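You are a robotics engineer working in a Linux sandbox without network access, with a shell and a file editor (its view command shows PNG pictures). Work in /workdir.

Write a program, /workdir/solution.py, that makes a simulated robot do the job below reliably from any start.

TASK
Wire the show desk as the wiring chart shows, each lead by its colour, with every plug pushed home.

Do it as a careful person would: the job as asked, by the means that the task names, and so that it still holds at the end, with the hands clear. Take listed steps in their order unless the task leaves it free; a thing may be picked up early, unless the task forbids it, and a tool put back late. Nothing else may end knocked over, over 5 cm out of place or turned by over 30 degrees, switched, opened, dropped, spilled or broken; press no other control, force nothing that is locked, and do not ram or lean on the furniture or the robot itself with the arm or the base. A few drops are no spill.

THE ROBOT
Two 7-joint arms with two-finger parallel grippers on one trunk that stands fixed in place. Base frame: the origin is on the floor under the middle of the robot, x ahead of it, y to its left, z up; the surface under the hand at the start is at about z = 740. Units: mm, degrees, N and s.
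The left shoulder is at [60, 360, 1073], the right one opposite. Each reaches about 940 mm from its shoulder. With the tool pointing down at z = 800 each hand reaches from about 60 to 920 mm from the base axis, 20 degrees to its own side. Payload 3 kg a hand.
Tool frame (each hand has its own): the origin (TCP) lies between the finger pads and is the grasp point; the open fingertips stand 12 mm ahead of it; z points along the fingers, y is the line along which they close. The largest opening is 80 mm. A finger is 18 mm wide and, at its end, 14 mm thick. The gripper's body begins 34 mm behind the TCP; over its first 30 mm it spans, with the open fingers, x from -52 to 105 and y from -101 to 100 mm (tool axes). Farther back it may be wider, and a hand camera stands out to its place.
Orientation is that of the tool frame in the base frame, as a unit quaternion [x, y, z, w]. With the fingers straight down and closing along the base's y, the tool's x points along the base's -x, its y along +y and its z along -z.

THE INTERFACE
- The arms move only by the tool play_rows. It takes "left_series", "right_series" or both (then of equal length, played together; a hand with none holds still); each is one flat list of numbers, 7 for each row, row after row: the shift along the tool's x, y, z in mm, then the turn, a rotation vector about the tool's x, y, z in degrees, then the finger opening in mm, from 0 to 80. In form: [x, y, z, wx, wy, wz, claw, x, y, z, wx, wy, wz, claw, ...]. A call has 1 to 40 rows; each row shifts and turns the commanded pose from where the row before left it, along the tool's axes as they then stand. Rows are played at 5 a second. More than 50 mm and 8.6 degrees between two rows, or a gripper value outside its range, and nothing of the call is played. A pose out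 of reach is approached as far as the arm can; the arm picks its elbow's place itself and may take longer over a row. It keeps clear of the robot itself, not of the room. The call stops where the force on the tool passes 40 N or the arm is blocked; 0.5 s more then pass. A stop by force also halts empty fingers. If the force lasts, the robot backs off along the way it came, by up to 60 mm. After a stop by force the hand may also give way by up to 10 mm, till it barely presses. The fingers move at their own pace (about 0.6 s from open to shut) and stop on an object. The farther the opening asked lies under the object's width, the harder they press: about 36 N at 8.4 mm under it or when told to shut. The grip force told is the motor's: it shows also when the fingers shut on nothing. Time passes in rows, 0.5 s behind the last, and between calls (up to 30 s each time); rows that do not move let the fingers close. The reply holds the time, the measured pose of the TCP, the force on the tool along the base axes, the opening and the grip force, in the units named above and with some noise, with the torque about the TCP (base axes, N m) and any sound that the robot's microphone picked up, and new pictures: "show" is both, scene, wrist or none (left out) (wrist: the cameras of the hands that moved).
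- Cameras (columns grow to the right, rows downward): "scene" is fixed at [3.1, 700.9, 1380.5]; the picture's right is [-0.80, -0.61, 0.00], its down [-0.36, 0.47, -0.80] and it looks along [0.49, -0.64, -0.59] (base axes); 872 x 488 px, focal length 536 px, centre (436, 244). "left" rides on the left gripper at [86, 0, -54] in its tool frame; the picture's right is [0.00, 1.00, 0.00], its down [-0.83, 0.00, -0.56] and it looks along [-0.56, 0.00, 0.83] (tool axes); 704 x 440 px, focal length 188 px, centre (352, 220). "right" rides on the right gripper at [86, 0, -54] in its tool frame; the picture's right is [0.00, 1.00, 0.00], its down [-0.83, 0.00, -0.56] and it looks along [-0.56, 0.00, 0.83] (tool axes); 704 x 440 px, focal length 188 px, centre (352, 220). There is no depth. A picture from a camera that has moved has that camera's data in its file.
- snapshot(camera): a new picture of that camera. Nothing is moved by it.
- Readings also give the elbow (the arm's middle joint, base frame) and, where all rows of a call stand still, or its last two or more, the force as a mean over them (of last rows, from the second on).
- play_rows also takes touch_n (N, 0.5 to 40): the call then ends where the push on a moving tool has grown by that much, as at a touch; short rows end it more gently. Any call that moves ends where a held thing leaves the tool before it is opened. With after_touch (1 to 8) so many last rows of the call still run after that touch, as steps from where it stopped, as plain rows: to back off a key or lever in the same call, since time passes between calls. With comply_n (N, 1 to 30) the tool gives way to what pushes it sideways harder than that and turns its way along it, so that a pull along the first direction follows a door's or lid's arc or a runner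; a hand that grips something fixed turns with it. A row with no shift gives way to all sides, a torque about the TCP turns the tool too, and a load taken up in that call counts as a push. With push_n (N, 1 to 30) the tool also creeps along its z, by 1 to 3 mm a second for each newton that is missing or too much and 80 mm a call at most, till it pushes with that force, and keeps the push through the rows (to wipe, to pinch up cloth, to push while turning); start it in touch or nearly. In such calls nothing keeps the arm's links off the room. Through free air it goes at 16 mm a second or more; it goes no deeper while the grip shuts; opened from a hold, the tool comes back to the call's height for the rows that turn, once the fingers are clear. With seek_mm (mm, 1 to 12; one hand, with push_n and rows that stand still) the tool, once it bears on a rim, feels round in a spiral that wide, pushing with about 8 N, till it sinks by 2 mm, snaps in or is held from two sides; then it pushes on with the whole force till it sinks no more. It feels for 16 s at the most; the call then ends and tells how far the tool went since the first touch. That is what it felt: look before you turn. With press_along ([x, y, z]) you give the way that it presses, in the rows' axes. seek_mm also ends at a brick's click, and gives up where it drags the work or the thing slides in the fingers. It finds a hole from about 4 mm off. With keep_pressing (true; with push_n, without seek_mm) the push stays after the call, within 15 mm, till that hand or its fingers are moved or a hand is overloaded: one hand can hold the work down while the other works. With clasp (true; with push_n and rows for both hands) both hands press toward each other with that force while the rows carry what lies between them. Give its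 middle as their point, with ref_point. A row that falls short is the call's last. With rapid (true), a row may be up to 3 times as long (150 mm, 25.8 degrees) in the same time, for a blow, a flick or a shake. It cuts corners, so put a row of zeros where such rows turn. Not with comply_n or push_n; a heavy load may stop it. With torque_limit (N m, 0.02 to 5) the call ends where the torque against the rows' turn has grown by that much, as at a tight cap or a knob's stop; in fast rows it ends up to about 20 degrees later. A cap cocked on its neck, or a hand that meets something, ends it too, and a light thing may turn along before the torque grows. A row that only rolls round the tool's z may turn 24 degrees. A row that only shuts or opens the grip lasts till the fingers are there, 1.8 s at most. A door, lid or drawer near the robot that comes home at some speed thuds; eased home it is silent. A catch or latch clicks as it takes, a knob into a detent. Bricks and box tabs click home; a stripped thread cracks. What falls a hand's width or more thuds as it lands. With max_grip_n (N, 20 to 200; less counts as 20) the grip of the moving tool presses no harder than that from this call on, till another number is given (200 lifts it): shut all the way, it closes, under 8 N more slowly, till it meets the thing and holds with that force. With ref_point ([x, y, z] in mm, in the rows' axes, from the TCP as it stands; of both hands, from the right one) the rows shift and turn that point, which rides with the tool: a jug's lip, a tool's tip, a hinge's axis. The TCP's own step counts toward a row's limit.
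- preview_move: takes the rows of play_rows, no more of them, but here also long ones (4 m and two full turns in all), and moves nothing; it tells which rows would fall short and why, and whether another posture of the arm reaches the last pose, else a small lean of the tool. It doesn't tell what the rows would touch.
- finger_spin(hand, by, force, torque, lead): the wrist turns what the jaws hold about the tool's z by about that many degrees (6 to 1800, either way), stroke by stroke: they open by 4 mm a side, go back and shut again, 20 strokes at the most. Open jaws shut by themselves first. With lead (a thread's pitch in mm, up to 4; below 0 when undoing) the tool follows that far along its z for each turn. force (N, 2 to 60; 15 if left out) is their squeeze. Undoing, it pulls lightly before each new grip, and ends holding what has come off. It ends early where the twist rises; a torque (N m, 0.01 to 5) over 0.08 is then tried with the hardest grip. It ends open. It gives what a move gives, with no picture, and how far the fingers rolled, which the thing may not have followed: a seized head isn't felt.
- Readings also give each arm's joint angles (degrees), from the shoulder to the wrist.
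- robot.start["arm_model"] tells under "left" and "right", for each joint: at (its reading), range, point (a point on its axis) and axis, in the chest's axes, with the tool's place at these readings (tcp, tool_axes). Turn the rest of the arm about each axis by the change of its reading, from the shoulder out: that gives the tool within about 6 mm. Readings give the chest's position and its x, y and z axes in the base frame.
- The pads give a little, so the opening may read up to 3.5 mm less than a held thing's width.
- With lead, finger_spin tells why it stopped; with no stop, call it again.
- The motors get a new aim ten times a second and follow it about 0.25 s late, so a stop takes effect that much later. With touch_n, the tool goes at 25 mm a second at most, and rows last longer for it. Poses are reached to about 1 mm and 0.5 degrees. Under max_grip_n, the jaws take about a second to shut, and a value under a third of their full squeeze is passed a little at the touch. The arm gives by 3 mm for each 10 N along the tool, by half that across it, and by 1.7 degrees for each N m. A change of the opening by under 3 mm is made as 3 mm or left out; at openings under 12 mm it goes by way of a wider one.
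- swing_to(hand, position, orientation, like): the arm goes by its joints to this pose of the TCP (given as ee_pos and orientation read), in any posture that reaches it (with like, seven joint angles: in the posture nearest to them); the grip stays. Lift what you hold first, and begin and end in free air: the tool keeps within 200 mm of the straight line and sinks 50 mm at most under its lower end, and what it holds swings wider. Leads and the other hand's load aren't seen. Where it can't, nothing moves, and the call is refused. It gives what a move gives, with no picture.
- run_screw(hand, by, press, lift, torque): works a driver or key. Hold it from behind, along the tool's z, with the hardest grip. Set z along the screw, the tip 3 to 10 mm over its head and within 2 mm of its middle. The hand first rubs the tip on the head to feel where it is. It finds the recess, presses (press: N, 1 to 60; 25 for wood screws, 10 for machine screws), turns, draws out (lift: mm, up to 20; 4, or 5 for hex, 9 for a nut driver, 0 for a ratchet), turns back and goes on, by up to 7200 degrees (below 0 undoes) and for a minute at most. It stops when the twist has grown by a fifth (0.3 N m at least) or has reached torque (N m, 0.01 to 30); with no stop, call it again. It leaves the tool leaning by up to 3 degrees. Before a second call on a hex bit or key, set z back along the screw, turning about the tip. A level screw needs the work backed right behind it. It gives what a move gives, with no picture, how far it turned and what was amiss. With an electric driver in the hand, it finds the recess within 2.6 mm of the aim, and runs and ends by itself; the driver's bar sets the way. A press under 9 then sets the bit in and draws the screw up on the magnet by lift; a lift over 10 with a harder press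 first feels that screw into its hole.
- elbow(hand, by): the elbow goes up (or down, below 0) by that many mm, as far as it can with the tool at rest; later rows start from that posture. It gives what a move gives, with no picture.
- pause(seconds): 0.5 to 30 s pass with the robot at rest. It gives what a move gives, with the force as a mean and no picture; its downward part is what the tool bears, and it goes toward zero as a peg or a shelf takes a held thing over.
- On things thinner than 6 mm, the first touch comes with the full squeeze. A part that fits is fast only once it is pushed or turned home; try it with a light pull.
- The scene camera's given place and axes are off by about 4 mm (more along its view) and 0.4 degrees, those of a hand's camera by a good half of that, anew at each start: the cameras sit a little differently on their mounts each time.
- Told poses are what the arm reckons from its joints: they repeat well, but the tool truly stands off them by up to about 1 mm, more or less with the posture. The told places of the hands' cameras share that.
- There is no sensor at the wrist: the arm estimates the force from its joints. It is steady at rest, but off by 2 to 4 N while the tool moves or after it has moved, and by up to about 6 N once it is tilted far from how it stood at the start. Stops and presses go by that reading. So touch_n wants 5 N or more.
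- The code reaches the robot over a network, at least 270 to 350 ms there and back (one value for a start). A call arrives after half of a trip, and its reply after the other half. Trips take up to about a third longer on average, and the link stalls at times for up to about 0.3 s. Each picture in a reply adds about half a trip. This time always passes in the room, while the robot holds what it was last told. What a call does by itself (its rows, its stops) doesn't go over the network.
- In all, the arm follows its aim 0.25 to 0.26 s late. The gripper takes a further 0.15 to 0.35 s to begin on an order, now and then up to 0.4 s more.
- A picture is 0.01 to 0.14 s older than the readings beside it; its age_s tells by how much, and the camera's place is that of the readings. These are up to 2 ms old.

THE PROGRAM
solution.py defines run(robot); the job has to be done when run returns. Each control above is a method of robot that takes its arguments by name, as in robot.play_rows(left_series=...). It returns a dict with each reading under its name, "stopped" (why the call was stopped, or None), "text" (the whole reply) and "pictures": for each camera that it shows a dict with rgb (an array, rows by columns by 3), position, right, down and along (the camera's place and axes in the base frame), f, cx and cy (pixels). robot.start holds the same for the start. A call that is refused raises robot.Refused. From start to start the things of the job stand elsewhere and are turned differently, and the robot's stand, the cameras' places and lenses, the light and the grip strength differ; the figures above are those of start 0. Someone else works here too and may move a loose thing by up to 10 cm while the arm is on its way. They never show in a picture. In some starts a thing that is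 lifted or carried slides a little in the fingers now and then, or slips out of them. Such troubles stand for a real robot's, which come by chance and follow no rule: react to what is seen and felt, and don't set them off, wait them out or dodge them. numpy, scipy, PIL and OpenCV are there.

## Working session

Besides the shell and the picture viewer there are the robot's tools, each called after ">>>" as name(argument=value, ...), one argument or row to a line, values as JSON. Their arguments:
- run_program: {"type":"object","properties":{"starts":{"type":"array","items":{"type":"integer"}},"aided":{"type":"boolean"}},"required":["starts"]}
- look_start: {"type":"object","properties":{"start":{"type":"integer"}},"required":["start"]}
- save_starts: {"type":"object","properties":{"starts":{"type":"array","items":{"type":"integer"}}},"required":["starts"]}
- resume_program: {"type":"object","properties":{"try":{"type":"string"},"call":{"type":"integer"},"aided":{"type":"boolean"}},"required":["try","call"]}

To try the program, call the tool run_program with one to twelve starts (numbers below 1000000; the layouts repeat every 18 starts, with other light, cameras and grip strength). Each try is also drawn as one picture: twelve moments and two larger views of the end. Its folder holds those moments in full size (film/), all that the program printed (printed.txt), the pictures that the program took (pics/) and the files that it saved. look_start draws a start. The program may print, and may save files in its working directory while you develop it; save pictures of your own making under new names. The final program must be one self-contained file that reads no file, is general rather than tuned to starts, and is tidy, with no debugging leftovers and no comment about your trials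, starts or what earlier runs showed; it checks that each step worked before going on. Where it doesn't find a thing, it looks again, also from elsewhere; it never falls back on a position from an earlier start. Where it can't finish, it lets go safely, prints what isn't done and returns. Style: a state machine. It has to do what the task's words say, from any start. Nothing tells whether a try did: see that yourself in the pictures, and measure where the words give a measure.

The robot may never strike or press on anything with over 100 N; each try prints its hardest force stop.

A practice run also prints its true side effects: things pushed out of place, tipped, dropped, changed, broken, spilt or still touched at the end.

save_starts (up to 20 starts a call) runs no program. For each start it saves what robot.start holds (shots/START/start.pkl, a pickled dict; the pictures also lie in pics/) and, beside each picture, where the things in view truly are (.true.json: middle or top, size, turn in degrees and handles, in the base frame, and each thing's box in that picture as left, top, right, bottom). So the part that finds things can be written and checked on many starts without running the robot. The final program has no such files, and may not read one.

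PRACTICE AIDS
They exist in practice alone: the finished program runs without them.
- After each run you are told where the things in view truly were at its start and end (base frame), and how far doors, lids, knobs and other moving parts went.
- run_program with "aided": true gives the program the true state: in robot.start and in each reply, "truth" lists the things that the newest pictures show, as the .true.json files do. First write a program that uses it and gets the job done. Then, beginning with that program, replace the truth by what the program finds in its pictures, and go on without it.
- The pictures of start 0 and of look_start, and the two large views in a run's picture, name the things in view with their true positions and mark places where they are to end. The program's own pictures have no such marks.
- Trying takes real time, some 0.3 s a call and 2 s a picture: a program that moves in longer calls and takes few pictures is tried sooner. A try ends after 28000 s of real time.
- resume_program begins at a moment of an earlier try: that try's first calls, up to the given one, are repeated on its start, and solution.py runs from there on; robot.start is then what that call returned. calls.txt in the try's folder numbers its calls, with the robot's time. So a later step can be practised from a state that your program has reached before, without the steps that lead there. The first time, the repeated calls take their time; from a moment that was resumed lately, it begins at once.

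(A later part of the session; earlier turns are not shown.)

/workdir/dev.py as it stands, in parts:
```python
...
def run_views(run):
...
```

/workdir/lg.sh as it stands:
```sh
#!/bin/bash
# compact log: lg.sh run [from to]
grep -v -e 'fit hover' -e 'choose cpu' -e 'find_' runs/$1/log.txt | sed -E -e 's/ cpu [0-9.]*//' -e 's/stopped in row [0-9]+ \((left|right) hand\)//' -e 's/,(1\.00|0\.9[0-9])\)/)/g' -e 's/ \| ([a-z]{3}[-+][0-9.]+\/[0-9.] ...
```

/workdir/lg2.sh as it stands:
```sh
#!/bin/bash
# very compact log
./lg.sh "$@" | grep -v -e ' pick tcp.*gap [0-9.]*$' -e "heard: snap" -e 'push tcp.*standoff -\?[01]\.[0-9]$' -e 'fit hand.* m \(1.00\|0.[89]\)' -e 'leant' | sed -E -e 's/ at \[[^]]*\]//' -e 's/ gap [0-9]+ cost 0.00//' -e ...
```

>>> run_program(
  starts=[0,1,7,8,9,10,11,12,13,14,16,17],
  aided=true,
)

```text
start 0: the program ran to its end; ended at 731 s after 327 calls; force stops 0; side effects: none; picture: runs/010_start0/film.png
truly, at the start (base frame, mm): yellow lead middle [346.0, 232.0, 743.0]; yellow plug middle [472.0, 252.0, 746.0], turned -95.0 degrees; yellow plug middle [467.0, 192.0, 746.0], turned -95.0 degrees; green lead middle [334.0, 414.0, 743.0]; green plug middle [464.0, 411.0, 747.0], turned -105.0 degrees; green plug middle [449.0, 353.0, 747.0], turned -105.0 degrees; red lead middle [343.0, 100.0, 743.0]; red plug middle [473.0, 115.0, 747.0], turned -97.0 degrees; red plug middle [467.0, 56.0, 747.0], turned -97.0 degrees; orange lead middle [263.0, -58.0, 743.0]; orange plug middle [392.0, -38.0, 745.0], turned -94.0 degrees; orange plug middle [382.0, -99.0, 746.0], turned -96.0 degrees; black lead middle [374.0, -117.0, 743.0]; black plug middle [500.0, -99.0, 746.0], turned -97.0 degrees; black plug middle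 [497.0, -160.0, 746.0], turned -96.0 degrees; blue lead middle [337.0, -372.0, 743.0]
truly, at the end (base frame, mm): yellow lead middle [426.0, 261.0, 754.0]; yellow plug middle [530.0, 397.0, 772.0], turned -90.0 degrees; yellow plug middle [530.0, 140.0, 772.0], turned -90.0 degrees; green lead middle [426.0, 237.0, 754.0]; green plug middle [532.0, 351.0, 772.0], turned -90.0 degrees; green plug middle [532.0, 102.0, 772.0], turned -90.0 degrees; red lead middle [423.0, 164.0, 756.0]; red plug middle [541.0, 260.0, 772.0], turned -90.0 degrees; red plug middle [541.0, 64.0, 772.0], turned -90.0 degrees; orange lead middle [414.0, -69.0, 755.0]; orange plug middle [530.0, 25.0, 772.0], turned -88.0 degrees; orange plug middle [530.0, -165.0, 772.0], turned -91.0 degrees; black lead middle [422.0, -135.0, 754.0]; black plug middle [531.0, -12.0, 772.0], turned -90.0 degrees; black plug middle [531.0, -255.0, 772.0], turned -90.0 degrees; blue lead middle [424.0, -215.0, 756.0]
left: []

start 1: the program ran to its end; ended at 788 s after 345 calls; force stops 0; side effects: none; picture: runs/010_start1/film.png
truly, at the start (base frame, mm): yellow lead middle [386.0, 191.0, 744.0]; yellow plug middle [508.0, 209.0, 746.0], turned -97.0 degrees; yellow plug middle [513.0, 150.0, 746.0], turned -93.0 degrees; green lead middle [363.0, 262.0, 744.0]; green plug middle [490.0, 310.0, 747.0], turned -79.0 degrees; green plug middle [485.0, 253.0, 747.0], turned -82.0 degrees; red lead middle [398.0, -25.0, 743.0]; red plug middle [502.0, 56.0, 747.0], turned -65.0 degrees; red plug middle [527.0, 2.0, 747.0], turned -65.0 degrees; orange lead middle [313.0, -148.0, 744.0]; orange plug middle [447.0, -145.0, 746.0], turned -102.0 degrees; orange plug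 middle [421.0, -202.0, 747.0], turned -99.0 degrees; black lead middle [408.0, -154.0, 744.0]; black plug middle [507.0, -70.0, 746.0], turned -62.0 degrees; black plug middle [532.0, -125.0, 746.0], turned -64.0 degrees; blue lead middle [425.0, -259.0, 743.0]
truly, at the end (base frame, mm): yellow lead middle [499.0, 194.0, 763.0]; yellow plug middle [580.0, 346.0, 772.0], turned -86.0 degrees; yellow plug middle [580.0, 89.0, 771.0], turned -89.0 degrees; green lead middle [488.0, 196.0, 758.0]; green plug middle [582.0, 301.0, 772.0], turned -90.0 degrees; green plug middle [582.0, 53.0, 772.0], turned -92.0 degrees; red lead middle [473.0, 112.0, 756.0]; red plug middle [591.0, 210.0, 772.0], turned -90.0 degrees; red plug middle [591.0, 14.0, 772.0], turned -90.0 degrees; orange lead middle [465.0, -124.0, 755.0]; orange plug middle [580.0, -24.0, 772.0], turned -90.0 degrees; orange plug middle [580.0, -215.0, 772.0], turned -90.0 degrees; black lead middle [471.0, -181.0, 755.0]; black plug middle [580.0, -62.0, 771.0], turned -89.0 degrees; black plug middle [581.0, -305.0, 772.0], turned -91.0 degrees; blue lead middle [474.0, -268.0, 754.0]
left: []

start 7: the program ran to its end; ended at 1287 s after 568 calls; force stops 0; side effects: none; picture: runs/010_start7/film.png
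truly, at the start (base frame, mm): yellow lead middle [353.0, 236.0, 744.0]; yellow plug middle [483.0, 223.0, 746.0], turned -103.0 degrees; yellow plug middle [460.0, 171.0, 746.0], turned -107.0 degrees; green lead middle [357.0, 303.0, 744.0]; green plug middle [462.0, 377.0, 747.0], turned -67.0 degrees; green plug middle [487.0, 322.0, 747.0], turned -70.0 degrees; red lead middle [343.0, 112.0, 745.0]; red plug middle [462.0, 148.0, 749.0], turned 115.0 degrees; red plug middle [466.0, 95.0, 747.0], turned 76.0 degrees; orange lead middle [388.0, -136.0, 743.0]; orange plug middle [516.0, -145.0, 745.0], turned -108.0 degrees; orange plug middle [497.0, -202.0, 745.0], turned -108.0 degrees; black lead middle [419.0, -1.0, 743.0]; black plug middle [547.0, -6.0, 746.0], turned -106.0 degrees; black plug middle [532.0, -64.0, 746.0], turned -106.0 degrees; blue lead middle [380.0, -232.0, 743.0]
truly, at the end (base frame, mm): yellow lead middle [474.0, 268.0, 757.0]; yellow plug middle [580.0, 396.0, 772.0], turned -87.0 degrees; yellow plug middle [580.0, 140.0, 772.0], turned -90.0 degrees; green lead middle [395.0, 317.0, 758.0]; green plug middle [296.0, 251.0, 749.0], turned 19.0 degrees; green plug middle [582.0, 351.0, 772.0], turned -90.0 degrees; red lead middle [494.0, 149.0, 788.0]; red plug middle [591.0, 260.0, 772.0], turned 90.0 degrees; red plug middle [591.0, 64.0, 772.0], turned 90.0 degrees; orange lead middle [465.0, -70.0, 753.0]; orange plug middle [580.0, 26.0, 772.0], turned -90.0 degrees; orange plug middle [580.0, -165.0, 772.0], turned -90.0 degrees; black lead middle [475.0, -141.0, 754.0]; black plug middle [581.0, -12.0, 772.0], turned -90.0 degrees; black plug middle [581.0, -255.0, 772.0], turned -90.0 degrees; blue lead middle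 [474.0, -215.0, 754.0]
left: ['Gm']

start 8: the program ran to its end; ended at 803 s after 353 calls; force stops 0; side effects: none; picture: runs/010_start8/film.png
truly, at the start (base frame, mm): yellow lead middle [375.0, 98.0, 743.0]; yellow plug middle [501.0, 122.0, 746.0], turned -93.0 degrees; yellow plug middle [498.0, 62.0, 746.0], turned -93.0 degrees; green lead middle [361.0, 310.0, 743.0]; green plug middle [488.0, 280.0, 747.0], turned -117.0 degrees; green plug middle [461.0, 226.0, 747.0], turned -117.0 degrees; red lead middle [373.0, -41.0, 743.0]; red plug middle [495.0, 6.0, 747.0], turned -82.0 degrees; red plug middle [503.0, -53.0, 747.0], turned -82.0 degrees; orange lead middle [319.0, -161.0, 743.0]; orange plug middle [445.0, -139.0, 745.0], turned -94.0 degrees; orange plug middle [441.0, -199.0, 745.0], turned -94.0 degrees; black lead middle [431.0, -169.0, 744.0]; black plug middle [552.0, -129.0, 746.0], turned -88.0 degrees; black plug middle [554.0, -190.0, 746.0], turned -88.0 degrees; blue lead middle [368.0, -326.0, 743.0]
truly, at the end (base frame, mm): yellow lead middle [481.0, 144.0, 753.0]; yellow plug middle [579.0, 296.0, 772.0], turned -85.0 degrees; yellow plug middle [580.0, 41.0, 772.0], turned -91.0 degrees; green lead middle [473.0, 127.0, 754.0]; green plug middle [582.0, 251.0, 772.0], turned -90.0 degrees; green plug middle [582.0, 3.0, 772.0], turned -92.0 degrees; red lead middle [476.0, 49.0, 757.0]; red plug middle [591.0, 160.0, 772.0], turned -90.0 degrees; red plug middle [591.0, -36.0, 772.0], turned -90.0 degrees; orange lead middle [465.0, -170.0, 754.0]; orange plug middle [580.0, -74.0, 772.0], turned -90.0 degrees; orange plug middle [580.0, -264.0, 772.0], turned -91.0 degrees; black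 lead middle [478.0, -210.0, 776.0]; black plug middle [580.0, -112.0, 772.0], turned -89.0 degrees; black plug middle [580.0, -354.0, 772.0], turned -92.0 degrees; blue lead middle [474.0, -315.0, 756.0]
left: []

start 9: the program ran to its end; ended at 742 s after 324 calls; force stops 0; side effects: none; picture: runs/010_start9/film.png
truly, at the start (base frame, mm): yellow lead middle [396.0, 242.0, 743.0]; yellow plug middle [517.0, 282.0, 746.0], turned -85.0 degrees; yellow plug middle [522.0, 222.0, 746.0], turned -85.0 degrees; green lead middle [389.0, 365.0, 743.0]; green plug middle [518.0, 383.0, 747.0], turned -95.0 degrees; green plug middle [512.0, 323.0, 747.0], turned -95.0 degrees; red lead middle [456.0, 119.0, 743.0]; red plug middle [584.0, 148.0, 747.0], turned -91.0 degrees; red plug middle [583.0, 88.0, 747.0], turned -90.0 degrees; orange lead middle [382.0, -75.0, 743.0]; orange plug middle [507.0, -49.0, 745.0], turned -92.0 degrees; orange plug middle [505.0, -109.0, 745.0], turned -92.0 degrees; black lead middle [468.0, 2.0, 743.0]; black plug middle [595.0, 4.0, 746.0], turned -100.0 degrees; black plug middle [585.0, -55.0, 746.0], turned -100.0 degrees; blue lead middle [420.0, -260.0, 743.0]
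truly, at the end (base frame, mm): yellow lead middle [523.0, 318.0, 757.0]; yellow plug middle [629.0, 446.0, 773.0], turned -85.0 degrees; yellow plug middle [630.0, 192.0, 772.0], turned -94.0 degrees; green lead middle [526.0, 284.0, 754.0]; green plug middle [632.0, 401.0, 772.0], turned -90.0 degrees; green plug middle [632.0, 152.0, 772.0], turned -90.0 degrees; red lead middle [523.0, 213.0, 755.0]; red plug middle [641.0, 310.0, 772.0], turned -90.0 degrees; red plug middle [641.0, 114.0, 772.0], turned -90.0 degrees; orange lead middle [518.0, -39.0, 754.0]; orange plug middle [630.0, 76.0, 772.0], turned -88.0 degrees; orange plug middle [630.0, -115.0, 772.0], turned -90.0 degrees; black lead middle [526.0, -73.0, 755.0]; black plug middle [631.0, 38.0, 772.0], turned -90.0 degrees; black plug middle [631.0, -205.0, 772.0], turned -90.0 degrees; blue lead middle [524.0, -166.0, 756.0]
left: []

start 10: the program ran to its end; ended at 965 s after 438 calls; force stops 0; side effects: none; picture: runs/010_start10/film.png
truly, at the start (base frame, mm): yellow lead middle [474.0, 302.0, 744.0]; yellow plug middle [595.0, 260.0, 746.0], turned -124.0 degrees; yellow plug middle [561.0, 210.0, 746.0], turned -124.0 degrees; green lead middle [482.0, 331.0, 744.0]; green plug middle [595.0, 395.0, 747.0], turned -78.0 degrees; green plug middle [612.0, 336.0, 747.0], turned -74.0 degrees; red lead middle [462.0, 93.0, 743.0]; red plug middle [584.0, 142.0, 747.0], turned -81.0 degrees; red plug middle [593.0, 83.0, 747.0], turned -81.0 degrees; orange lead middle [424.0, -70.0, 743.0]; orange plug middle [546.0, -31.0, 746.0], turned -86.0 degrees; orange plug middle [550.0, -91.0, 745.0], turned -86.0 degrees; black lead middle [526.0, -11.0, 743.0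]; black plug middle [646.0, -54.0, 746.0], turned -123.0 degrees; black plug middle [613.0, -104.0, 746.0], turned -123.0 degrees; blue lead middle [521.0, -209.0, 743.0]
truly, at the end (base frame, mm): yellow lead middle [581.0, 262.0, 751.0]; yellow plug middle [680.0, 397.0, 772.0], turned -90.0 degrees; yellow plug middle [680.0, 140.0, 773.0], turned -90.0 degrees; green lead middle [602.0, 250.0, 781.0]; green plug middle [682.0, 351.0, 772.0], turned -90.0 degrees; green plug middle [682.0, 102.0, 772.0], turned -91.0 degrees; red lead middle [574.0, 164.0, 755.0]; red plug middle [691.0, 260.0, 772.0], turned -90.0 degrees; red plug middle [691.0, 64.0, 772.0], turned -90.0 degrees; orange lead middle [564.0, -68.0, 756.0]; orange plug middle [680.0, 26.0, 772.0], turned -90.0 degrees; orange plug middle [680.0, -165.0, 772.0], turned -90.0 degrees; black lead middle [574.0, -150.0, 754.0]; black plug middle [680.0, -13.0, 772.0], turned -87.0 degrees; black plug middle [681.0, -255.0, 772.0], turned -90.0 degrees; blue lead middle [582.0, -204.0, 755.0]
left: []

start 11: the program ran to its end; ended at 767 s after 349 calls; force stops 5, the hardest at 60 N; side effects: none; picture: runs/010_start11/film.png
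truly, at the start (base frame, mm): yellow lead middle [318.0, 252.0, 743.0]; yellow plug middle [441.0, 216.0, 746.0], turned -120.0 degrees; yellow plug middle [411.0, 164.0, 746.0], turned -120.0 degrees; green lead middle [345.0, 354.0, 743.0]; green plug middle [468.0, 396.0, 747.0], turned -85.0 degrees; green plug middle [474.0, 337.0, 747.0], turned -85.0 degrees; red lead middle [340.0, 58.0, 743.0]; red plug middle [468.0, 86.0, 747.0], turned -91.0 degrees; red plug middle [467.0, 25.0, 747.0], turned -91.0 degrees; orange lead middle [355.0, -142.0, 743.0]; orange plug middle [482.0, -153.0, 745.0], turned -107.0 degrees; orange plug middle [463.0, -209.0, 745.0], turned -109.0 degrees; black lead middle [298.0, -92.0, 744.0]; black plug middle [410.0, -22.0, 746.0], turned -66.0 degrees; black plug middle [414.0, -62.0, 746.0], turned -68.0 degrees; blue lead middle [320.0, -254.0, 743.0]
truly, at the end (base frame, mm): yellow lead middle [425.0, 267.0, 755.0]; yellow plug middle [530.0, 397.0, 772.0], turned -90.0 degrees; yellow plug middle [530.0, 140.0, 772.0], turned -90.0 degrees; green lead middle [445.0, 261.0, 766.0]; green plug middle [531.0, 351.0, 772.0], turned -90.0 degrees; green plug middle [531.0, 103.0, 772.0], turned -92.0 degrees; red lead middle [423.0, 167.0, 757.0]; red plug middle [541.0, 260.0, 772.0], turned -90.0 degrees; red plug middle [541.0, 64.0, 772.0], turned -90.0 degrees; orange lead middle [420.0, -87.0, 753.0]; orange plug middle [530.0, 26.0, 772.0], turned -90.0 degrees; orange plug middle [530.0, -165.0, 772.0], turned -90.0 degrees; black lead middle [423.0, -124.0, 755.0]; black plug middle [531.0, -12.0, 772.0], turned -90.0 degrees; black plug middle [531.0, -255.0, 772.0], turned -91.0 degrees; blue lead middle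 [424.0, -215.0, 756.0]
left: []

start 12: the program ran to its end; ended at 789 s after 357 calls; force stops 0; side effects: none; picture: runs/010_start12/film.png
truly, at the start (base frame, mm): yellow lead middle [410.0, 52.0, 743.0]; yellow plug middle [527.0, 103.0, 746.0], turned -80.0 degrees; yellow plug middle [537.0, 44.0, 746.0], turned -80.0 degrees; green lead middle [433.0, 206.0, 743.0]; green plug middle [560.0, 231.0, 747.0], turned -92.0 degrees; green plug middle [558.0, 171.0, 747.0], turned -92.0 degrees; red lead middle [512.0, -8.0, 743.0]; red plug middle [641.0, 16.0, 747.0], turned -93.0 degrees; red plug middle [638.0, -44.0, 747.0], turned -92.0 degrees; orange lead middle [408.0, -290.0, 743.0]; orange plug middle [513.0, -217.0, 745.0], turned -69.0 degrees; orange plug middle [535.0, -273.0, 745.0], turned -70.0 degrees; black lead middle [443.0, -123.0, 743.0]; black plug middle [566.0, -85.0, 746.0], turned -86.0 degrees; black plug middle [570.0, -145.0, 746.0], turned -86.0 degrees; blue lead middle [401.0, -348.0, 743.0]
truly, at the end (base frame, mm): yellow lead middle [589.0, 137.0, 760.0]; yellow plug middle [679.0, 296.0, 772.0], turned -85.0 degrees; yellow plug middle [680.0, 40.0, 772.0], turned -91.0 degrees; green lead middle [573.0, 128.0, 754.0]; green plug middle [682.0, 251.0, 772.0], turned -90.0 degrees; green plug middle [682.0, 2.0, 772.0], turned -90.0 degrees; red lead middle [573.0, 63.0, 758.0]; red plug middle [691.0, 160.0, 772.0], turned -90.0 degrees; red plug middle [691.0, -36.0, 772.0], turned -90.0 degrees; orange lead middle [568.0, -183.0, 754.0]; orange plug middle [680.0, -74.0, 772.0], turned -88.0 degrees; orange plug middle [680.0, -264.0, 772.0], turned -91.0 degrees; black lead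 middle [573.0, -221.0, 756.0]; black plug middle [681.0, -112.0, 772.0], turned -90.0 degrees; black plug middle [681.0, -355.0, 772.0], turned -90.0 degrees; blue lead middle [588.0, -294.0, 757.0]
left: []

start 13: the program ran to its end; ended at 1077 s after 452 calls; force stops 0; side effects: none; picture: runs/010_start13/film.png
truly, at the start (base frame, mm): yellow lead middle [374.0, 105.0, 744.0]; yellow plug middle [503.0, 102.0, 746.0], turned -109.0 degrees; yellow plug middle [485.0, 43.0, 746.0], turned -103.0 degrees; green lead middle [356.0, 136.0, 745.0]; green plug middle [441.0, 231.0, 747.0], turned -57.0 degrees; green plug middle [479.0, 186.0, 747.0], turned -56.0 degrees; red lead middle [383.0, -40.0, 743.0]; red plug middle [513.0, -28.0, 747.0], turned -98.0 degrees; red plug middle [505.0, -88.0, 747.0], turned -98.0 degrees; orange lead middle [401.0, -348.0, 744.0]; orange plug middle [506.0, -276.0, 745.0], turned -68.0 degrees; orange plug middle [529.0, -331.0, 745.0], turned -68.0 degrees; black lead middle [400.0, -137.0, 743.0]; black plug middle [527.0, -156.0, 746.0], turned -112.0 degrees; black plug middle [505.0, -212.0, 746.0], turned -112.0 degrees; blue lead middle [313.0, -361.0, 743.0]
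truly, at the end (base frame, mm): yellow lead middle [475.0, 120.0, 755.0]; yellow plug middle [580.0, 247.0, 772.0], turned -89.0 degrees; yellow plug middle [580.0, -10.0, 772.0], turned -91.0 degrees; green lead middle [483.0, 90.0, 760.0]; green plug middle [582.0, 201.0, 772.0], turned 90.0 degrees; green plug middle [582.0, -48.0, 772.0], turned 90.0 degrees; red lead middle [473.0, 14.0, 756.0]; red plug middle [591.0, 110.0, 772.0], turned -90.0 degrees; red plug middle [591.0, -86.0, 772.0], turned -90.0 degrees; orange lead middle [472.0, -239.0, 753.0]; orange plug middle [581.0, -124.0, 772.0], turned -90.0 degrees; orange plug middle [581.0, -315.0, 772.0], turned -90.0 degrees; black lead middle [472.0, -275.0, 757.0]; black plug middle [581.0, -162.0, 772.0], turned -90.0 degrees; black plug middle [581.0, -404.0, 772.0], turned -91.0 degrees; blue lead middle [476.0, -359.0, 753.0]
left: []

start 14: the program ran to its end; ended at 728 s after 324 calls; force stops 0; side effects: none; picture: runs/010_start14/film.png
truly, at the start (base frame, mm): yellow lead middle [483.0, -16.0, 744.0]; yellow plug middle [561.0, 86.0, 746.0], turned -53.0 degrees; yellow plug middle [598.0, 38.0, 746.0], turned -51.0 degrees; green lead middle [424.0, 160.0, 743.0]; green plug middle [548.0, 201.0, 747.0], turned -85.0 degrees; green plug middle [553.0, 142.0, 747.0], turned -85.0 degrees; red lead middle [429.0, -48.0, 745.0]; red plug middle [560.0, -25.0, 747.0], turned -91.0 degrees; red plug middle [554.0, -85.0, 747.0], turned -98.0 degrees; orange lead middle [428.0, -335.0, 743.0]; orange plug middle [553.0, -312.0, 745.0], turned -93.0 degrees; orange plug middle [550.0, -371.0, 745.0], turned -93.0 degrees; black lead middle [418.0, -190.0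, 743.0]; black plug middle [541.0, -151.0, 746.0], turned -86.0 degrees; black plug middle [545.0, -211.0, 746.0], turned -86.0 degrees; blue lead middle [349.0, -347.0, 743.0]
truly, at the end (base frame, mm): yellow lead middle [526.0, 112.0, 753.0]; yellow plug middle [630.0, 246.0, 772.0], turned -88.0 degrees; yellow plug middle [630.0, -10.0, 772.0], turned -90.0 degrees; green lead middle [526.0, 82.0, 756.0]; green plug middle [632.0, 201.0, 772.0], turned -90.0 degrees; green plug middle [632.0, -48.0, 772.0], turned -90.0 degrees; red lead middle [525.0, 14.0, 753.0]; red plug middle [641.0, 110.0, 772.0], turned -90.0 degrees; red plug middle [641.0, -86.0, 772.0], turned -90.0 degrees; orange lead middle [515.0, -219.0, 754.0]; orange plug middle [631.0, -124.0, 772.0], turned -90.0 degrees; orange plug middle [630.0, -314.0, 772.0], turned -91.0 degrees; black lead middle [523.0, -279.0, 755.0]; black plug middle [631.0, -162.0, 772.0], turned -90.0 degrees; black plug middle [631.0, -405.0, 772.0], turned -90.0 degrees; blue lead middle [524.0, -365.0, 756.0]
left: []

start 16: the program ran to its end; ended at 994 s after 431 calls; force stops 0; side effects: none; picture: runs/010_start16/film.png
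truly, at the start (base frame, mm): yellow lead middle [524.0, 116.0, 743.0]; yellow plug middle [630.0, 188.0, 746.0], turned -69.0 degrees; yellow plug middle [651.0, 132.0, 746.0], turned -69.0 degrees; green lead middle [442.0, 250.0, 743.0]; green plug middle [553.0, 318.0, 747.0], turned -72.0 degrees; green plug middle [572.0, 261.0, 747.0], turned -72.0 degrees; red lead middle [495.0, 29.0, 743.0]; red plug middle [616.0, 80.0, 747.0], turned -81.0 degrees; red plug middle [626.0, 21.0, 747.0], turned -81.0 degrees; orange lead middle [460.0, -178.0, 743.0]; orange plug middle [588.0, -189.0, 745.0], turned -109.0 degrees; orange plug middle [568.0, -246.0, 745.0], turned -108.0 degrees; black lead middle [506.0, -77.0, 743.0]; black plug middle [622.0, -23.0, 746.0], turned -79.0 degrees; black plug middle [634.0, -82.0, 746.0], turned -79.0 degrees; blue lead middle [469.0, -299.0, 743.0]
truly, at the end (base frame, mm): yellow lead middle [625.0, 168.0, 771.0]; yellow plug middle [680.0, 347.0, 773.0], turned -89.0 degrees; yellow plug middle [679.0, 91.0, 771.0], turned -91.0 degrees; green lead middle [573.0, 176.0, 756.0]; green plug middle [682.0, 301.0, 772.0], turned -90.0 degrees; green plug middle [682.0, 53.0, 772.0], turned -91.0 degrees; red lead middle [574.0, 112.0, 754.0]; red plug middle [691.0, 210.0, 772.0], turned -90.0 degrees; red plug middle [691.0, 14.0, 772.0], turned -90.0 degrees; orange lead middle [568.0, -126.0, 755.0]; orange plug middle [680.0, -24.0, 772.0], turned -90.0 degrees; orange plug middle [680.0, -214.0, 772.0], turned -91.0 degrees; black lead middle [574.0, -171.0, 753.0]; black plug middle [681.0, -62.0, 772.0], turned -90.0 degrees; black plug middle [681.0, -304.0, 772.0], turned -91.0 degrees; blue lead middle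 [574.0, -265.0, 756.0]
left: []

start 17: the program ran to its end; ended at 717 s after 318 calls; force stops 0; side effects: none; picture: runs/010_start17/film.png
truly, at the start (base frame, mm): yellow lead middle [294.0, 192.0, 744.0]; yellow plug middle [415.0, 150.0, 746.0], turned -123.0 degrees; yellow plug middle [383.0, 100.0, 746.0], turned -123.0 degrees; green lead middle [352.0, 261.0, 743.0]; green plug middle [467.0, 327.0, 747.0], turned -72.0 degrees; green plug middle [481.0, 268.0, 747.0], turned -73.0 degrees; red lead middle [359.0, 48.0, 743.0]; red plug middle [480.0, 104.0, 747.0], turned -86.0 degrees; red plug middle [484.0, 43.0, 747.0], turned -86.0 degrees; orange lead middle [358.0, -197.0, 743.0]; orange plug middle [485.0, -212.0, 745.0], turned -110.0 degrees; orange plug middle [464.0, -268.0, 745.0], turned -110.0 degrees; black lead middle [348.0, -101.0, 743.0]; black plug middle [471.0, -67.0, 746.0], turned -88.0 degrees; black plug middle [473.0, -127.0, 746.0], turned -88.0 degrees; blue lead middle [339.0, -409.0, 743.0]
truly, at the end (base frame, mm): yellow lead middle [425.0, 212.0, 756.0]; yellow plug middle [530.0, 347.0, 772.0], turned -90.0 degrees; yellow plug middle [530.0, 90.0, 772.0], turned -91.0 degrees; green lead middle [427.0, 189.0, 754.0]; green plug middle [532.0, 301.0, 772.0], turned -90.0 degrees; green plug middle [532.0, 52.0, 772.0], turned -91.0 degrees; red lead middle [425.0, 108.0, 755.0]; red plug middle [541.0, 210.0, 772.0], turned -90.0 degrees; red plug middle [541.0, 14.0, 772.0], turned -90.0 degrees; orange lead middle [415.0, -121.0, 754.0]; orange plug middle [530.0, -24.0, 772.0], turned -90.0 degrees; orange plug middle [530.0, -215.0, 772.0], turned -91.0 degrees; black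 lead middle [423.0, -180.0, 754.0]; black plug middle [531.0, -62.0, 772.0], turned -90.0 degrees; black plug middle [531.0, -305.0, 772.0], turned -90.0 degrees; blue lead middle [424.0, -265.0, 755.0]
left: []
```

```bash
cd /workdir && for s in 0 1 7 8 9 10 11 12 13 14 16 17; do echo "$s: $(grep ' choose .* try' runs/010_start$s/log.txt | awk '{printf "%s%s ", $3, ($0 ~ /TUG/)?"~":""}') | short $(grep -c short runs/010_start$s/log.txt) leant $(grep -c leant runs/010_start$s/log.txt) pop $(grep -c 'pop' runs/010_start$s/log.txt) lay $(grep -c 'lay_down tcp' runs/010_start$s/log.txt)"; done; ./lg2.sh 010_start11 | grep -v ' v[0-9]' | head -40
```

```text
0: Yd Ym Gd Gm Gm~ Kd Km Om Od Bm Bd Gm Rd~ Rd Rm  | short 2 leant 0 pop 0 lay 0
1: Yd Ym Rd Rm Bd Bm Km Kd~ Kd Od Om Gm~ Gm Gm~ Gm Gd~ Gd  | short 1 leant 0 pop 0 lay 0
7: Yd Ym Rd Rm Om Od Bm Bd Kd Km~ Gm~ Gd Gd~ Gm Gm~ Gm Gd Gm~ Gd~ Gd~ Gd Gm~ Gm~ Km~ Km Gm~ Gm~ Gm~ Gm~ Gm Gm Gm~  | short 2 leant 0 pop 0 lay 0
8: Km Kd Od Om Bm Bd Yd Ym Gm Gd Rd Rm~ Rm~ Rm~ Rm  | short 4 leant 0 pop 0 lay 0
9: Yd Ym Rd Rm Om Gd Gm~ Gm Od Kd Km Bm Bd  | short 3 leant 3 pop 2 lay 0
10: Gm Gd Kd Km Bm Ym Yd Rd Rd Rm Bd Od Od~ Od Om~ Od~ Om Od  | short 2 leant 1 pop 0 lay 0
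11: Gm Gd Ym Yd Kd Km Od Yd Yd~ Yd Rd Rm Om~ Om Bm Bd  | short 3 leant 0 pop 0 lay 1
12: Yd Ym Gd Gm Rm Rd~ Om Od Rd Bd Bm~ Bm Km Kd  | short 4 leant 0 pop 0 lay 0
13: Yd Ym Rd Rm Gm Gm~ Kd Km Om Om Od Bm Bd Gm~ Gm Gd Gd~ Gd Gd~ Gd~ Gd~ Gd~ Gd Gd~ Gd  | short 0 leant 0 pop 0 lay 0
14: Yd Ym Gd Rd~ Rd Rm Gd~ Gm Om Od Km Kd Bm Bd Gd  | short 0 leant 0 pop 0 lay 0
16: Km Kd~ Yd Ym Rd Rm Gd Gm~ Gm Kd Kd Od Om Od~ Od Bm Bd Gd Yd Gd  | short 11 leant 0 pop 1 lay 0
17: Rd Rm Gd Gm Ym Yd~ Om Od Km Kd Bm Bd Bd Yd  | short 0 leant 0 pop 0 lay 1
98.5 > Gm try1 yaw 6 tilt 8
141.8 > Gd try1 yaw 38 tilt 12 gap 32 cost 0.35 | Ym:0.3 Gd:0.3 Rd:0.3
182.2 > Ym try1 yaw -31 | Rd:0.2
 ! short 212.8 [-44.7 78.8 153.7] [10.8 0.2]
 ! short 214.5 [-45.9 63.8 160.8] [6.4 0.7]
 ! 217.2 [-145.5 207.6 153. ] F [10.8, -12.7, -14.2] gap 77.7 ['stopped (left hand): the force on the tool passed its limit at 40 N (the readings are from after the stop); ']
 ! 218.7 [-145. 209.6 152.5] F [11.5, -13.1, -16.0] gap 77.4 [': the force on the tool passed its limit at 43 N (the readings are from after the stop); ']
 ! 220.5 [-52.4 332.3 152.2] F [1.0, -24.6, -10.5] gap 66.5 ['stopped (left hand): the force on the tool passed its limit at 54 N (the readings are from after the stop); ']
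 ! 221.7 [-50.5 332.6 151.4] F [0.2, -18.0, -7.7] gap 60.5 [': the force on the tool passed its limit at 60 N (the readings are from after the stop); ']
221.7 > Yd try1 yaw 19 tilt 8
 ! 237.8 [-99. 379.5 76.8] F [2.9, -5.2, -2.9] gap 20.2 [': the force on the tool passed its limit at 43 N (the readings are from after the stop); ']
237.8 carry -> lay_down
242.9 lay_down tcp [-98. 378.5 15.7] yaw 0.2 tilt 9.9 gap 20.2
 ! short 246.1 [-97.5 376.1 87.7] [4.2 0.4]
273.3 > Kd try1 yaw 22 | Yd:0.2
298.9 push tcp [ -13.4 -255.1 38.9] yaw 0.2 tilt 7.6 gap 12.1 standoff -3.8
314.3 > Km try1 yaw 53 | Yd:0.2
341.4 push tcp [ -9.4 -12.1 39.9] yaw 0.1 tilt 5.0 gap 11.7 standoff -7.4
357.0 > Od try1 yaw -18 gap 22 cost 0.08 | Yd:0.2 Od:0.1
409.9 > Yd try2 yaw 50 gap 26 cost 0.18 | Yd:0.2 Om:X
 ! 419.9 [-93.8 369.9 24.5] F [-0.7, 1.7, 2.6] gap 27.0 [": TOUCH
432.7 > Yd try3 yaw 47 tilt -25 gap 12 cost 0.61 TUG to [-259. 171.7 22.9] | Yd:X Om:X -> tug
451.5 tug tcp [-260. 171.9 17.2] yaw 47.1 tilt -24.9 gap 2.4
467.4 > Yd try4 yaw 51 | Om:X
508.5 > Rd try1 yaw 8 | Om:X
536.8 push tcp [ -9. 260. 38.6] yaw -0.1 tilt 2.6 gap 13.8 standoff -7.6
549.9 > Rm try1 yaw -50 gap 24 cost 0.10 | Rm:0.1 Om:X
576.1 push tcp [-16.1 64. 38.3] yaw 0.2 tilt 5.3 gap 13.8 standoff -4.6
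602.4 > Om try1 yaw -28 gap 12 cost 2.53 TUG to [-176.3 -116.8 21.3] | Om:X -> tug
617.8 tug tcp [-176.2 -117.3 16.4] yaw -11.3 tilt 8.1 gap 2.7
632.0 > Om try2 yaw 16 gap 26 cost 0.50 | Om:0.5
670.1 > Bm try1 yaw -30 tilt 8
711.5 > Bd try1 yaw -56 tilt 8
767.1 finish -> None
END []
```

```bash
cd /workdir && ./lg2.sh 010_start7 | grep -v 'Om(\|Kd(\|Bm(\|Bd(' | cut -c1-150 | head -90
```

```text
99.3 v19 Ym(-134,169,7.1,-18) Yd(-111,221,6.9,-13) Gm(-109,320,7.6,20) Gd(-133,375,7.5,23) Rm(-138,96,8.2,-15) Rd(-141,142,9.1,26)
99.3 > Yd try1 yaw -13 | Ym:X Rd:0.3
148.4 v24 Ym(-132,178,7.5,-52) Gm(-43,352,9.0,-30) Gd(-65,426,8.4,4) Rm(-138,96,8.6,-15) Rd(-141,142,9.5,25)
148.4 > Ym try1 yaw -52 | Gm:X Gd:0.6
190.5 v29 Gm(-26,358,8.0,2) Gd(-60,416,7.8,22) Rm(-138,96,8.5,-15) Rd(-141,142,9.4,25)
190.5 > Rd try1 yaw 25 | Gm:X Gd:X
217.9 push tcp [-11.2 258. 37.5] yaw -0.2 tilt 0.7 gap 14.1 standoff -5.1
230.9 v34 Gm(-26,358,7.6,2) Gd(-60,416,7.2,23) Rm(-133,135,8.7,-88)
230.9 > Rm try1 yaw -88 | Gm:X Gd:X
260.7 push tcp [-11.1 62.2 38. ] yaw -0.1 tilt 4.7 gap 14.1 standoff -5.7
276.4 v39 Gm(-26,358,7.5,2,0.89) Gd(-60,416,7.3,23)
289.9 > Om try1 yaw -18 | Gm:X Gd:X
333.1 > Od try1 yaw -45 | Gm:X Gd:X Km:X
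374.2 > Bm try1 yaw -28 | Gm:X Gd:X Km:X
413.1 > Bd try1 yaw -50 | Gm:X Gd:X Km:X Kd:0.6
453.9 > Kd try1 yaw -15 gap 18 cost 0.58 | Gm:X Gd:X Km:X Kd:0.6
479.6 push tcp [ -9.5 -256.7 46. ] yaw 0.1 tilt 2.7 gap 11.1 standoff -10.1
494.3 v67 Km(-28,-9,6.7,-129,0.71)
494.3 > Km try1 yaw -56 gap 12 cost 2.44 TUG to [-162.8 -275.4 21.3] | Gm:X Gd:X Km:X -> tug
510.4 tug tcp [-162.9 -275.6 17.1] yaw -37.2 tilt 8.1 gap 2.7
525.9 v70 Km(-75,-60,7.3,56)
540.1 v73 Gm(-26,358,7.9,-0) Gd(-60,416,7.3,23)
540.1 > Gm try1 yaw -0 gap 12 cost 1.07 TUG to [-133.8 311.6 21.3] | Gm:X Gd:X Km:X -> tug
557.2 tug tcp [-133.1 311.7 16.6] yaw 32.8 tilt 8.1 gap 2.7
571.0 v76 Gm(-93,343,8.1,19) Gd(-103,379,7.6,49)
571.0 > Gd try1 yaw 49 gap 22 cost 0.38 | Gm:X Gd:0.4 Km:X
 ! 580.1 [-104.5 376.5 26.8] F [-1.1, 1.5, -3.1] gap 21.6 [": TOUCH
592.1 v80 Gm(-92,346,7.9,22) Gd(-106,380,7.9,51)
592.1 > Gd try2 yaw -65 gap 12 cost 2.19 TUG to [-160.2 152.3 21.3] | Gm:X Gd:0.5 Km:X -> tug
607.8 tug tcp [-160. 152.4 16.2] yaw -46.0 tilt 8.0 gap 3.0
 ! short 613.5 [-44.5 75.9 156.3] [7. 1.]
 ! short 615.2 [-45.5 64.4 163.3] [6.5 1. ]
621.5 v83 Gm? Gd(-129,356,8.5,71) -> survey
632.1 v86 Gm(-155,278,4.7,70,0.67) Gd(-129,356,8.7,70)
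632.1 > Gm try2 yaw 70 gap 25 cost 0.30 | Gm:0.3 Gd:0.3 Km:X
638.5 pick tcp [-155.3 275.1 63.3] yaw 69.6 tilt 7.8 gap 25.2 -> survey
652.1 v90 Gm? Gd(-129,356,8.5,71) -> survey
662.7 v93 Gm? Gd(-129,356,8.4,70) -> survey
673.5 v96 Gm(-134,344,7.0,67,0.00) Gd(-129,357,7.8,71)
673.5 > Gm try3 yaw 75 tilt -10 gap 12 cost 2.58 TUG to [-259.3 286.5 21.6] | Gm:X Gd:X Km:X -> tug
 ! 683.5 [-150.5 302.9 20. ] F [0.1, 1.3, 3.9] gap 12.3 [": TOUCH
683.5 tug tcp [-150.5 302.9 20. ] yaw 74.7 tilt -9.8 gap 12.3
696.4 v99 Gm? Gd(-129,357,8.7,70) -> survey
706.9 v102 Gm(-156,278,4.3,69,0.66) Gd(-129,357,8.5,70)
706.9 > Gm try4 yaw 69 gap 25 cost 0.30 | Gm:0.3 Gd:0.3 Km:X
733.0 v106 Gm(-146,304,8.2,63,0.63) Gd(-129,357,8.4,71)
733.0 > Gd try3 yaw 71 gap 25 cost 0.30 | Gm:0.1 Gd:0.3 Km:X
 ! 742.4 [-129.7 354.5 28.3] F [-0.1, 1.5, 0.9] gap 24.9 [": TOUCH
756.0 v110 Gm(-147,304,8.3,62,0.64) Gd(-129,357,8.6,70)
756.0 > Gm try5 yaw 2 gap 12 cost 1.18 TUG to [-222.5 135.3 21.3] | Gm:0.3 Gd:0.3 Km:X -> tug
770.2 tug tcp [-222.4 135.4 16.7] yaw -9.8 tilt 8.2 gap 2.7
784.1 v113 Gm(-157,325,7.4,56,0.70) Gd(-132,333,7.9,69,0.81)
784.1 > Gd try4 yaw -87 gap 12 cost 0.98 TUG to [-196.5 111.4 21.3] | Gm:X Gd:X Km:X -> tug
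799.8 tug tcp [-195.7 111.3 17. ] yaw -87.5 tilt 8.4 gap 3.0
815.9 v116 Gm(-184,270,8.1,99,0.73) Gd(-203,292,7.9,78,0.79)
815.9 > Gd try5 yaw 70 tilt -10 gap 12 cost 0.29 TUG to [-267.9 235.9 21.6] | Gm:X Gd:X Km:X -> tug
831.1 tug tcp [-267.8 236.8 16.2] yaw 28.9 tilt -10.0 gap 3.0
846.9 v119 Gm(-243,269,8.4,74) Gd(-188,273,8.6,103)
846.9 > Gd try6 yaw 103 gap 25 cost 0.30 | Gm:0.1 Gd:0.3 Km:X
893.4 v124 Gm(-286,306,5.5,132)
893.4 > Gm try6 yaw -40 tilt -10 gap 12 cost 0.81 TUG to [-278. 189.6 21.6] | Gm:X Km:X -> tug
908.9 tug tcp [-277.8 189.7 16.8] yaw -85.2 tilt -10.1 gap 3.0
924.7 v127 Gm(-304,235,5.9,142)
924.7 > Gm try7 yaw -38 tilt -10 gap 12 cost 0.89 TUG to [-279.6 129.2 21.6] | Gm:X Km:X -> tug
940.2 tug tcp [-279.1 130. 16.6] yaw -87.1 tilt -10.0 gap 2.7
 ! 946.7 [-44.5 70. 159.3] F [1.6, 0.5, -1.5] gap 11.7 ['heard: thud']
956.4 v130 Gm(-217,101,8.0,172)
969.9 v133 Km(-75,-60,7.6,56)
969.9 > Km try2 yaw 48 gap 12 cost 0.84 TUG to [-184.1 -77.4 21.3] | Gm:X Km:X -> tug
 ! 979.4 [-110.9 -111.5 16.8] F [0.6, -1.9, 1.0] gap 12.3 [": TOUCH
985.6 tug tcp [-184.4 -78.4 15.7] yaw -5.3 tilt 7.9 gap 3.0
999.4 v136 Km(-128,-58,7.1,33)
999.4 > Km try3 yaw 33 | Gm:X
1032.4 push tcp [ -9.6 -13.8 41.2] yaw 0.1 tilt 4.4 gap 11.7 standoff -7.2
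1048.0 v141
1061.0 v144 Gm(-217,101,8.0,172)
1061.0 > Gm try8 yaw -8 tilt -10 gap 12 cost 0.73 TUG to [-222.3 234.7 21.6] | Gm:X -> tug
1078.5 tug tcp [-222.3 235.1 16.9] yaw -254.8 tilt -10.0 gap 2.7
1092.7 v147 Gm(-284,239,6.8,-169)
1092.7 > Gm try9 yaw 19 tilt -10 gap 12 cost 0.84 TUG to [-275.4 143.1 21.6] | Gm:X -> tug
1109.2 tug tcp [-274.9 142.9 16.8] yaw -84.8 tilt -10.0 gap 2.7
1124.0 v150 Gm(-305,177,6.6,147)
1124.0 > Gm try10 yaw -33 gap 12 cost 0.96 TUG to [-272.2 72.9 21.3] | Gm:X -> tug
1139.1 tug tcp [-271.8 73.4 16.8] yaw -82.3 tilt 8.1 gap 3.0
1154.5 v153 Gm(-298,106,7.1,156)
1154.5 > Gm try11 yaw -16 gap 12 cost 1.04 TUG to [-267.9 197.6 21.3] | Gm:X -> tug
1170.5 tug tcp [-268.1 198.1 16.6] yaw 88.0 tilt 7.9 gap 2.7
1187.7 v156 Gm(-278,154,7.0,-100)
1187.7 > Gm try12 yaw -100 tilt 8
1193.8 pick tcp [-277.9 157.1 63.6] yaw -99.6 tilt 7.8 gap 25.2 -> survey
```

```bash
cd /workdir && grep -h 'leant' runs/010_start{9,10}/log.txt | cut -c1-260; awk '$1>205 && $1<224' runs/010_start11/joints.txt | cut -c1-120; python3 - <<'E'
from dev import *
V=run_views('010_start11'); print([(i,m['t'],m['tag']) for i,m in enumerate(V) if 195<m['t']<260])
E
for s in 0 1 8 9 10 12 16; do echo "== $s"; grep -h short runs/010_start$s/log.txt | head -4; done
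```

```text
     ! 58.8 [ -90.8 -314.2  104.4] F [-1.6, -3.4, -1.6] gap 80.0 ['the right forearm leant on something, up to 42 N', 'stopped (right hand): the arm was blocked (forearm on something outside); ']
     ! 60.0 [ -92.4 -327.7  105. ] F [-0.6, -1.6, -0.7] gap 80.0 ['the right forearm leant on something, up to 52 N', 'stopped in row 2 (right hand): the arm was blocked (forearm on something outside); ']
     ! 63.5 [-104.6 -329.2  105.2] F [-0.3, -0.6, -0.8] gap 80.0 ['the right forearm leant on something, up to 10 N']
     ! 55.7 [ -91.9 -329.2  100.7] F [-0.1, -0.8, 1.2] gap 79.9 ['the right forearm leant on something, up to 35 N', 'stopped (right hand): the arm was blocked (forearm on something outside); ']
207.6 l push [528 140 780] t6 y-0 q [ 25  26  -0 136 -13  13  37] e [ 255  271 1319]
209.4 l let_go [528 140 780] t6 y-0 q [ 25  26  -0 136 -13  13  37] e [ 255  271 1319]
210.8 l let_go [528 140 828] t6 y-0 q [ 23  19   1 137 -12  19  35] e [ 225  287 1345]
212.8 l survey [499  79 894] t-18 y-0 q [ 23  18   7 120   8  58  25] e [ 218  281 1348]
214.5 l survey [498  64 901] t-18 y0 q [ 24  18   8 119   9  58  26] e [ 216  279 1348]
217.2 l survey [399 208 893] t-17 y-2 q [ 18  -3   3 150  11  49  10] e [ 120  335 1393]
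218.7 l survey [399 210 892] t-17 y-2 q [ 18  -3   3 150  10  49  12] e [ 120  336 1393]
220.5 l survey [492 332 892] t-18 y-0 q [  1   7   2 137   4  54  -2] e [ 179  356 1377]
221.7 l survey [494 333 891] t-18 y-1 q [  1   7   2 137   4  54  -2] e [ 181  356 1376]
[(32, 197.7, 'carry Ym'), (33, 214.5, 'survey Ym'), (34, 218.7, 'survey Ym'), (35, 221.7, 'survey Ym'), (36, 227.4, 'pick Yd'), (37, 251.4, 'survey Yd'), (38, 254.4, 'survey Yd'), (39, 257.8, 'survey Yd')]
== 0
     ! short 243.1 [-95.3 346.2  21.3] [3.4 0.6]
     ! short 247.3 [-95.7 346.5  86.5] [3.5 0.6]
== 1
     ! short 593.1 [-95.9 375.6  87.9] [3.  0.1]
== 8
     ! short 367.7 [-44.7 -72.6 157.8] [3.4 0.4]
     ! short 369.4 [-45.4 -67.5 162.2] [3.4 0.4]
     ! short 533.4 [-108.    99.2   79. ] [5.9 0.4]
     ! short 535.6 [-38.7  87.1  76.1] [6.8 0.2]
== 9
     ! short 441.0 [-180.8  273.5   17.5] [3.1 0.2]
     ! short 443.9 [-177.8  274.3   18.5] [3.3 0.1]
     ! short 445.8 [-178.7  275.6   86.5] [3.8 0.4]
== 10
     ! short 484.3 [-13.  256.   38.3] [3.8 0.1]
     ! short 487.6 [ -8.5 256.1  89.8] [4.5 0.2]
== 12
     ! short 191.4 [-144.2  328.7   74.5] [3.3 0.3]
     ! short 193.4 [-112.7  343.7   81.3] [3.6 0.2]
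     ! short 235.9 [-107.   103.9   79. ] [7.9 0.5]
     ! short 238.1 [-39.   89.4  76.2] [7.4 0.8]
== 16
     ! short 376.5 [-143.2  336.6   74.9] [3.2 0.4]
     ! short 380.3 [-145.7  335.4   89.5] [5.5 0.5]
     ! short 462.4 [-105.2  106.1   77.5] [13.5  0.2]
     ! short 476.3 [-18.1  93.1  39.6] [8.  0.6]
```

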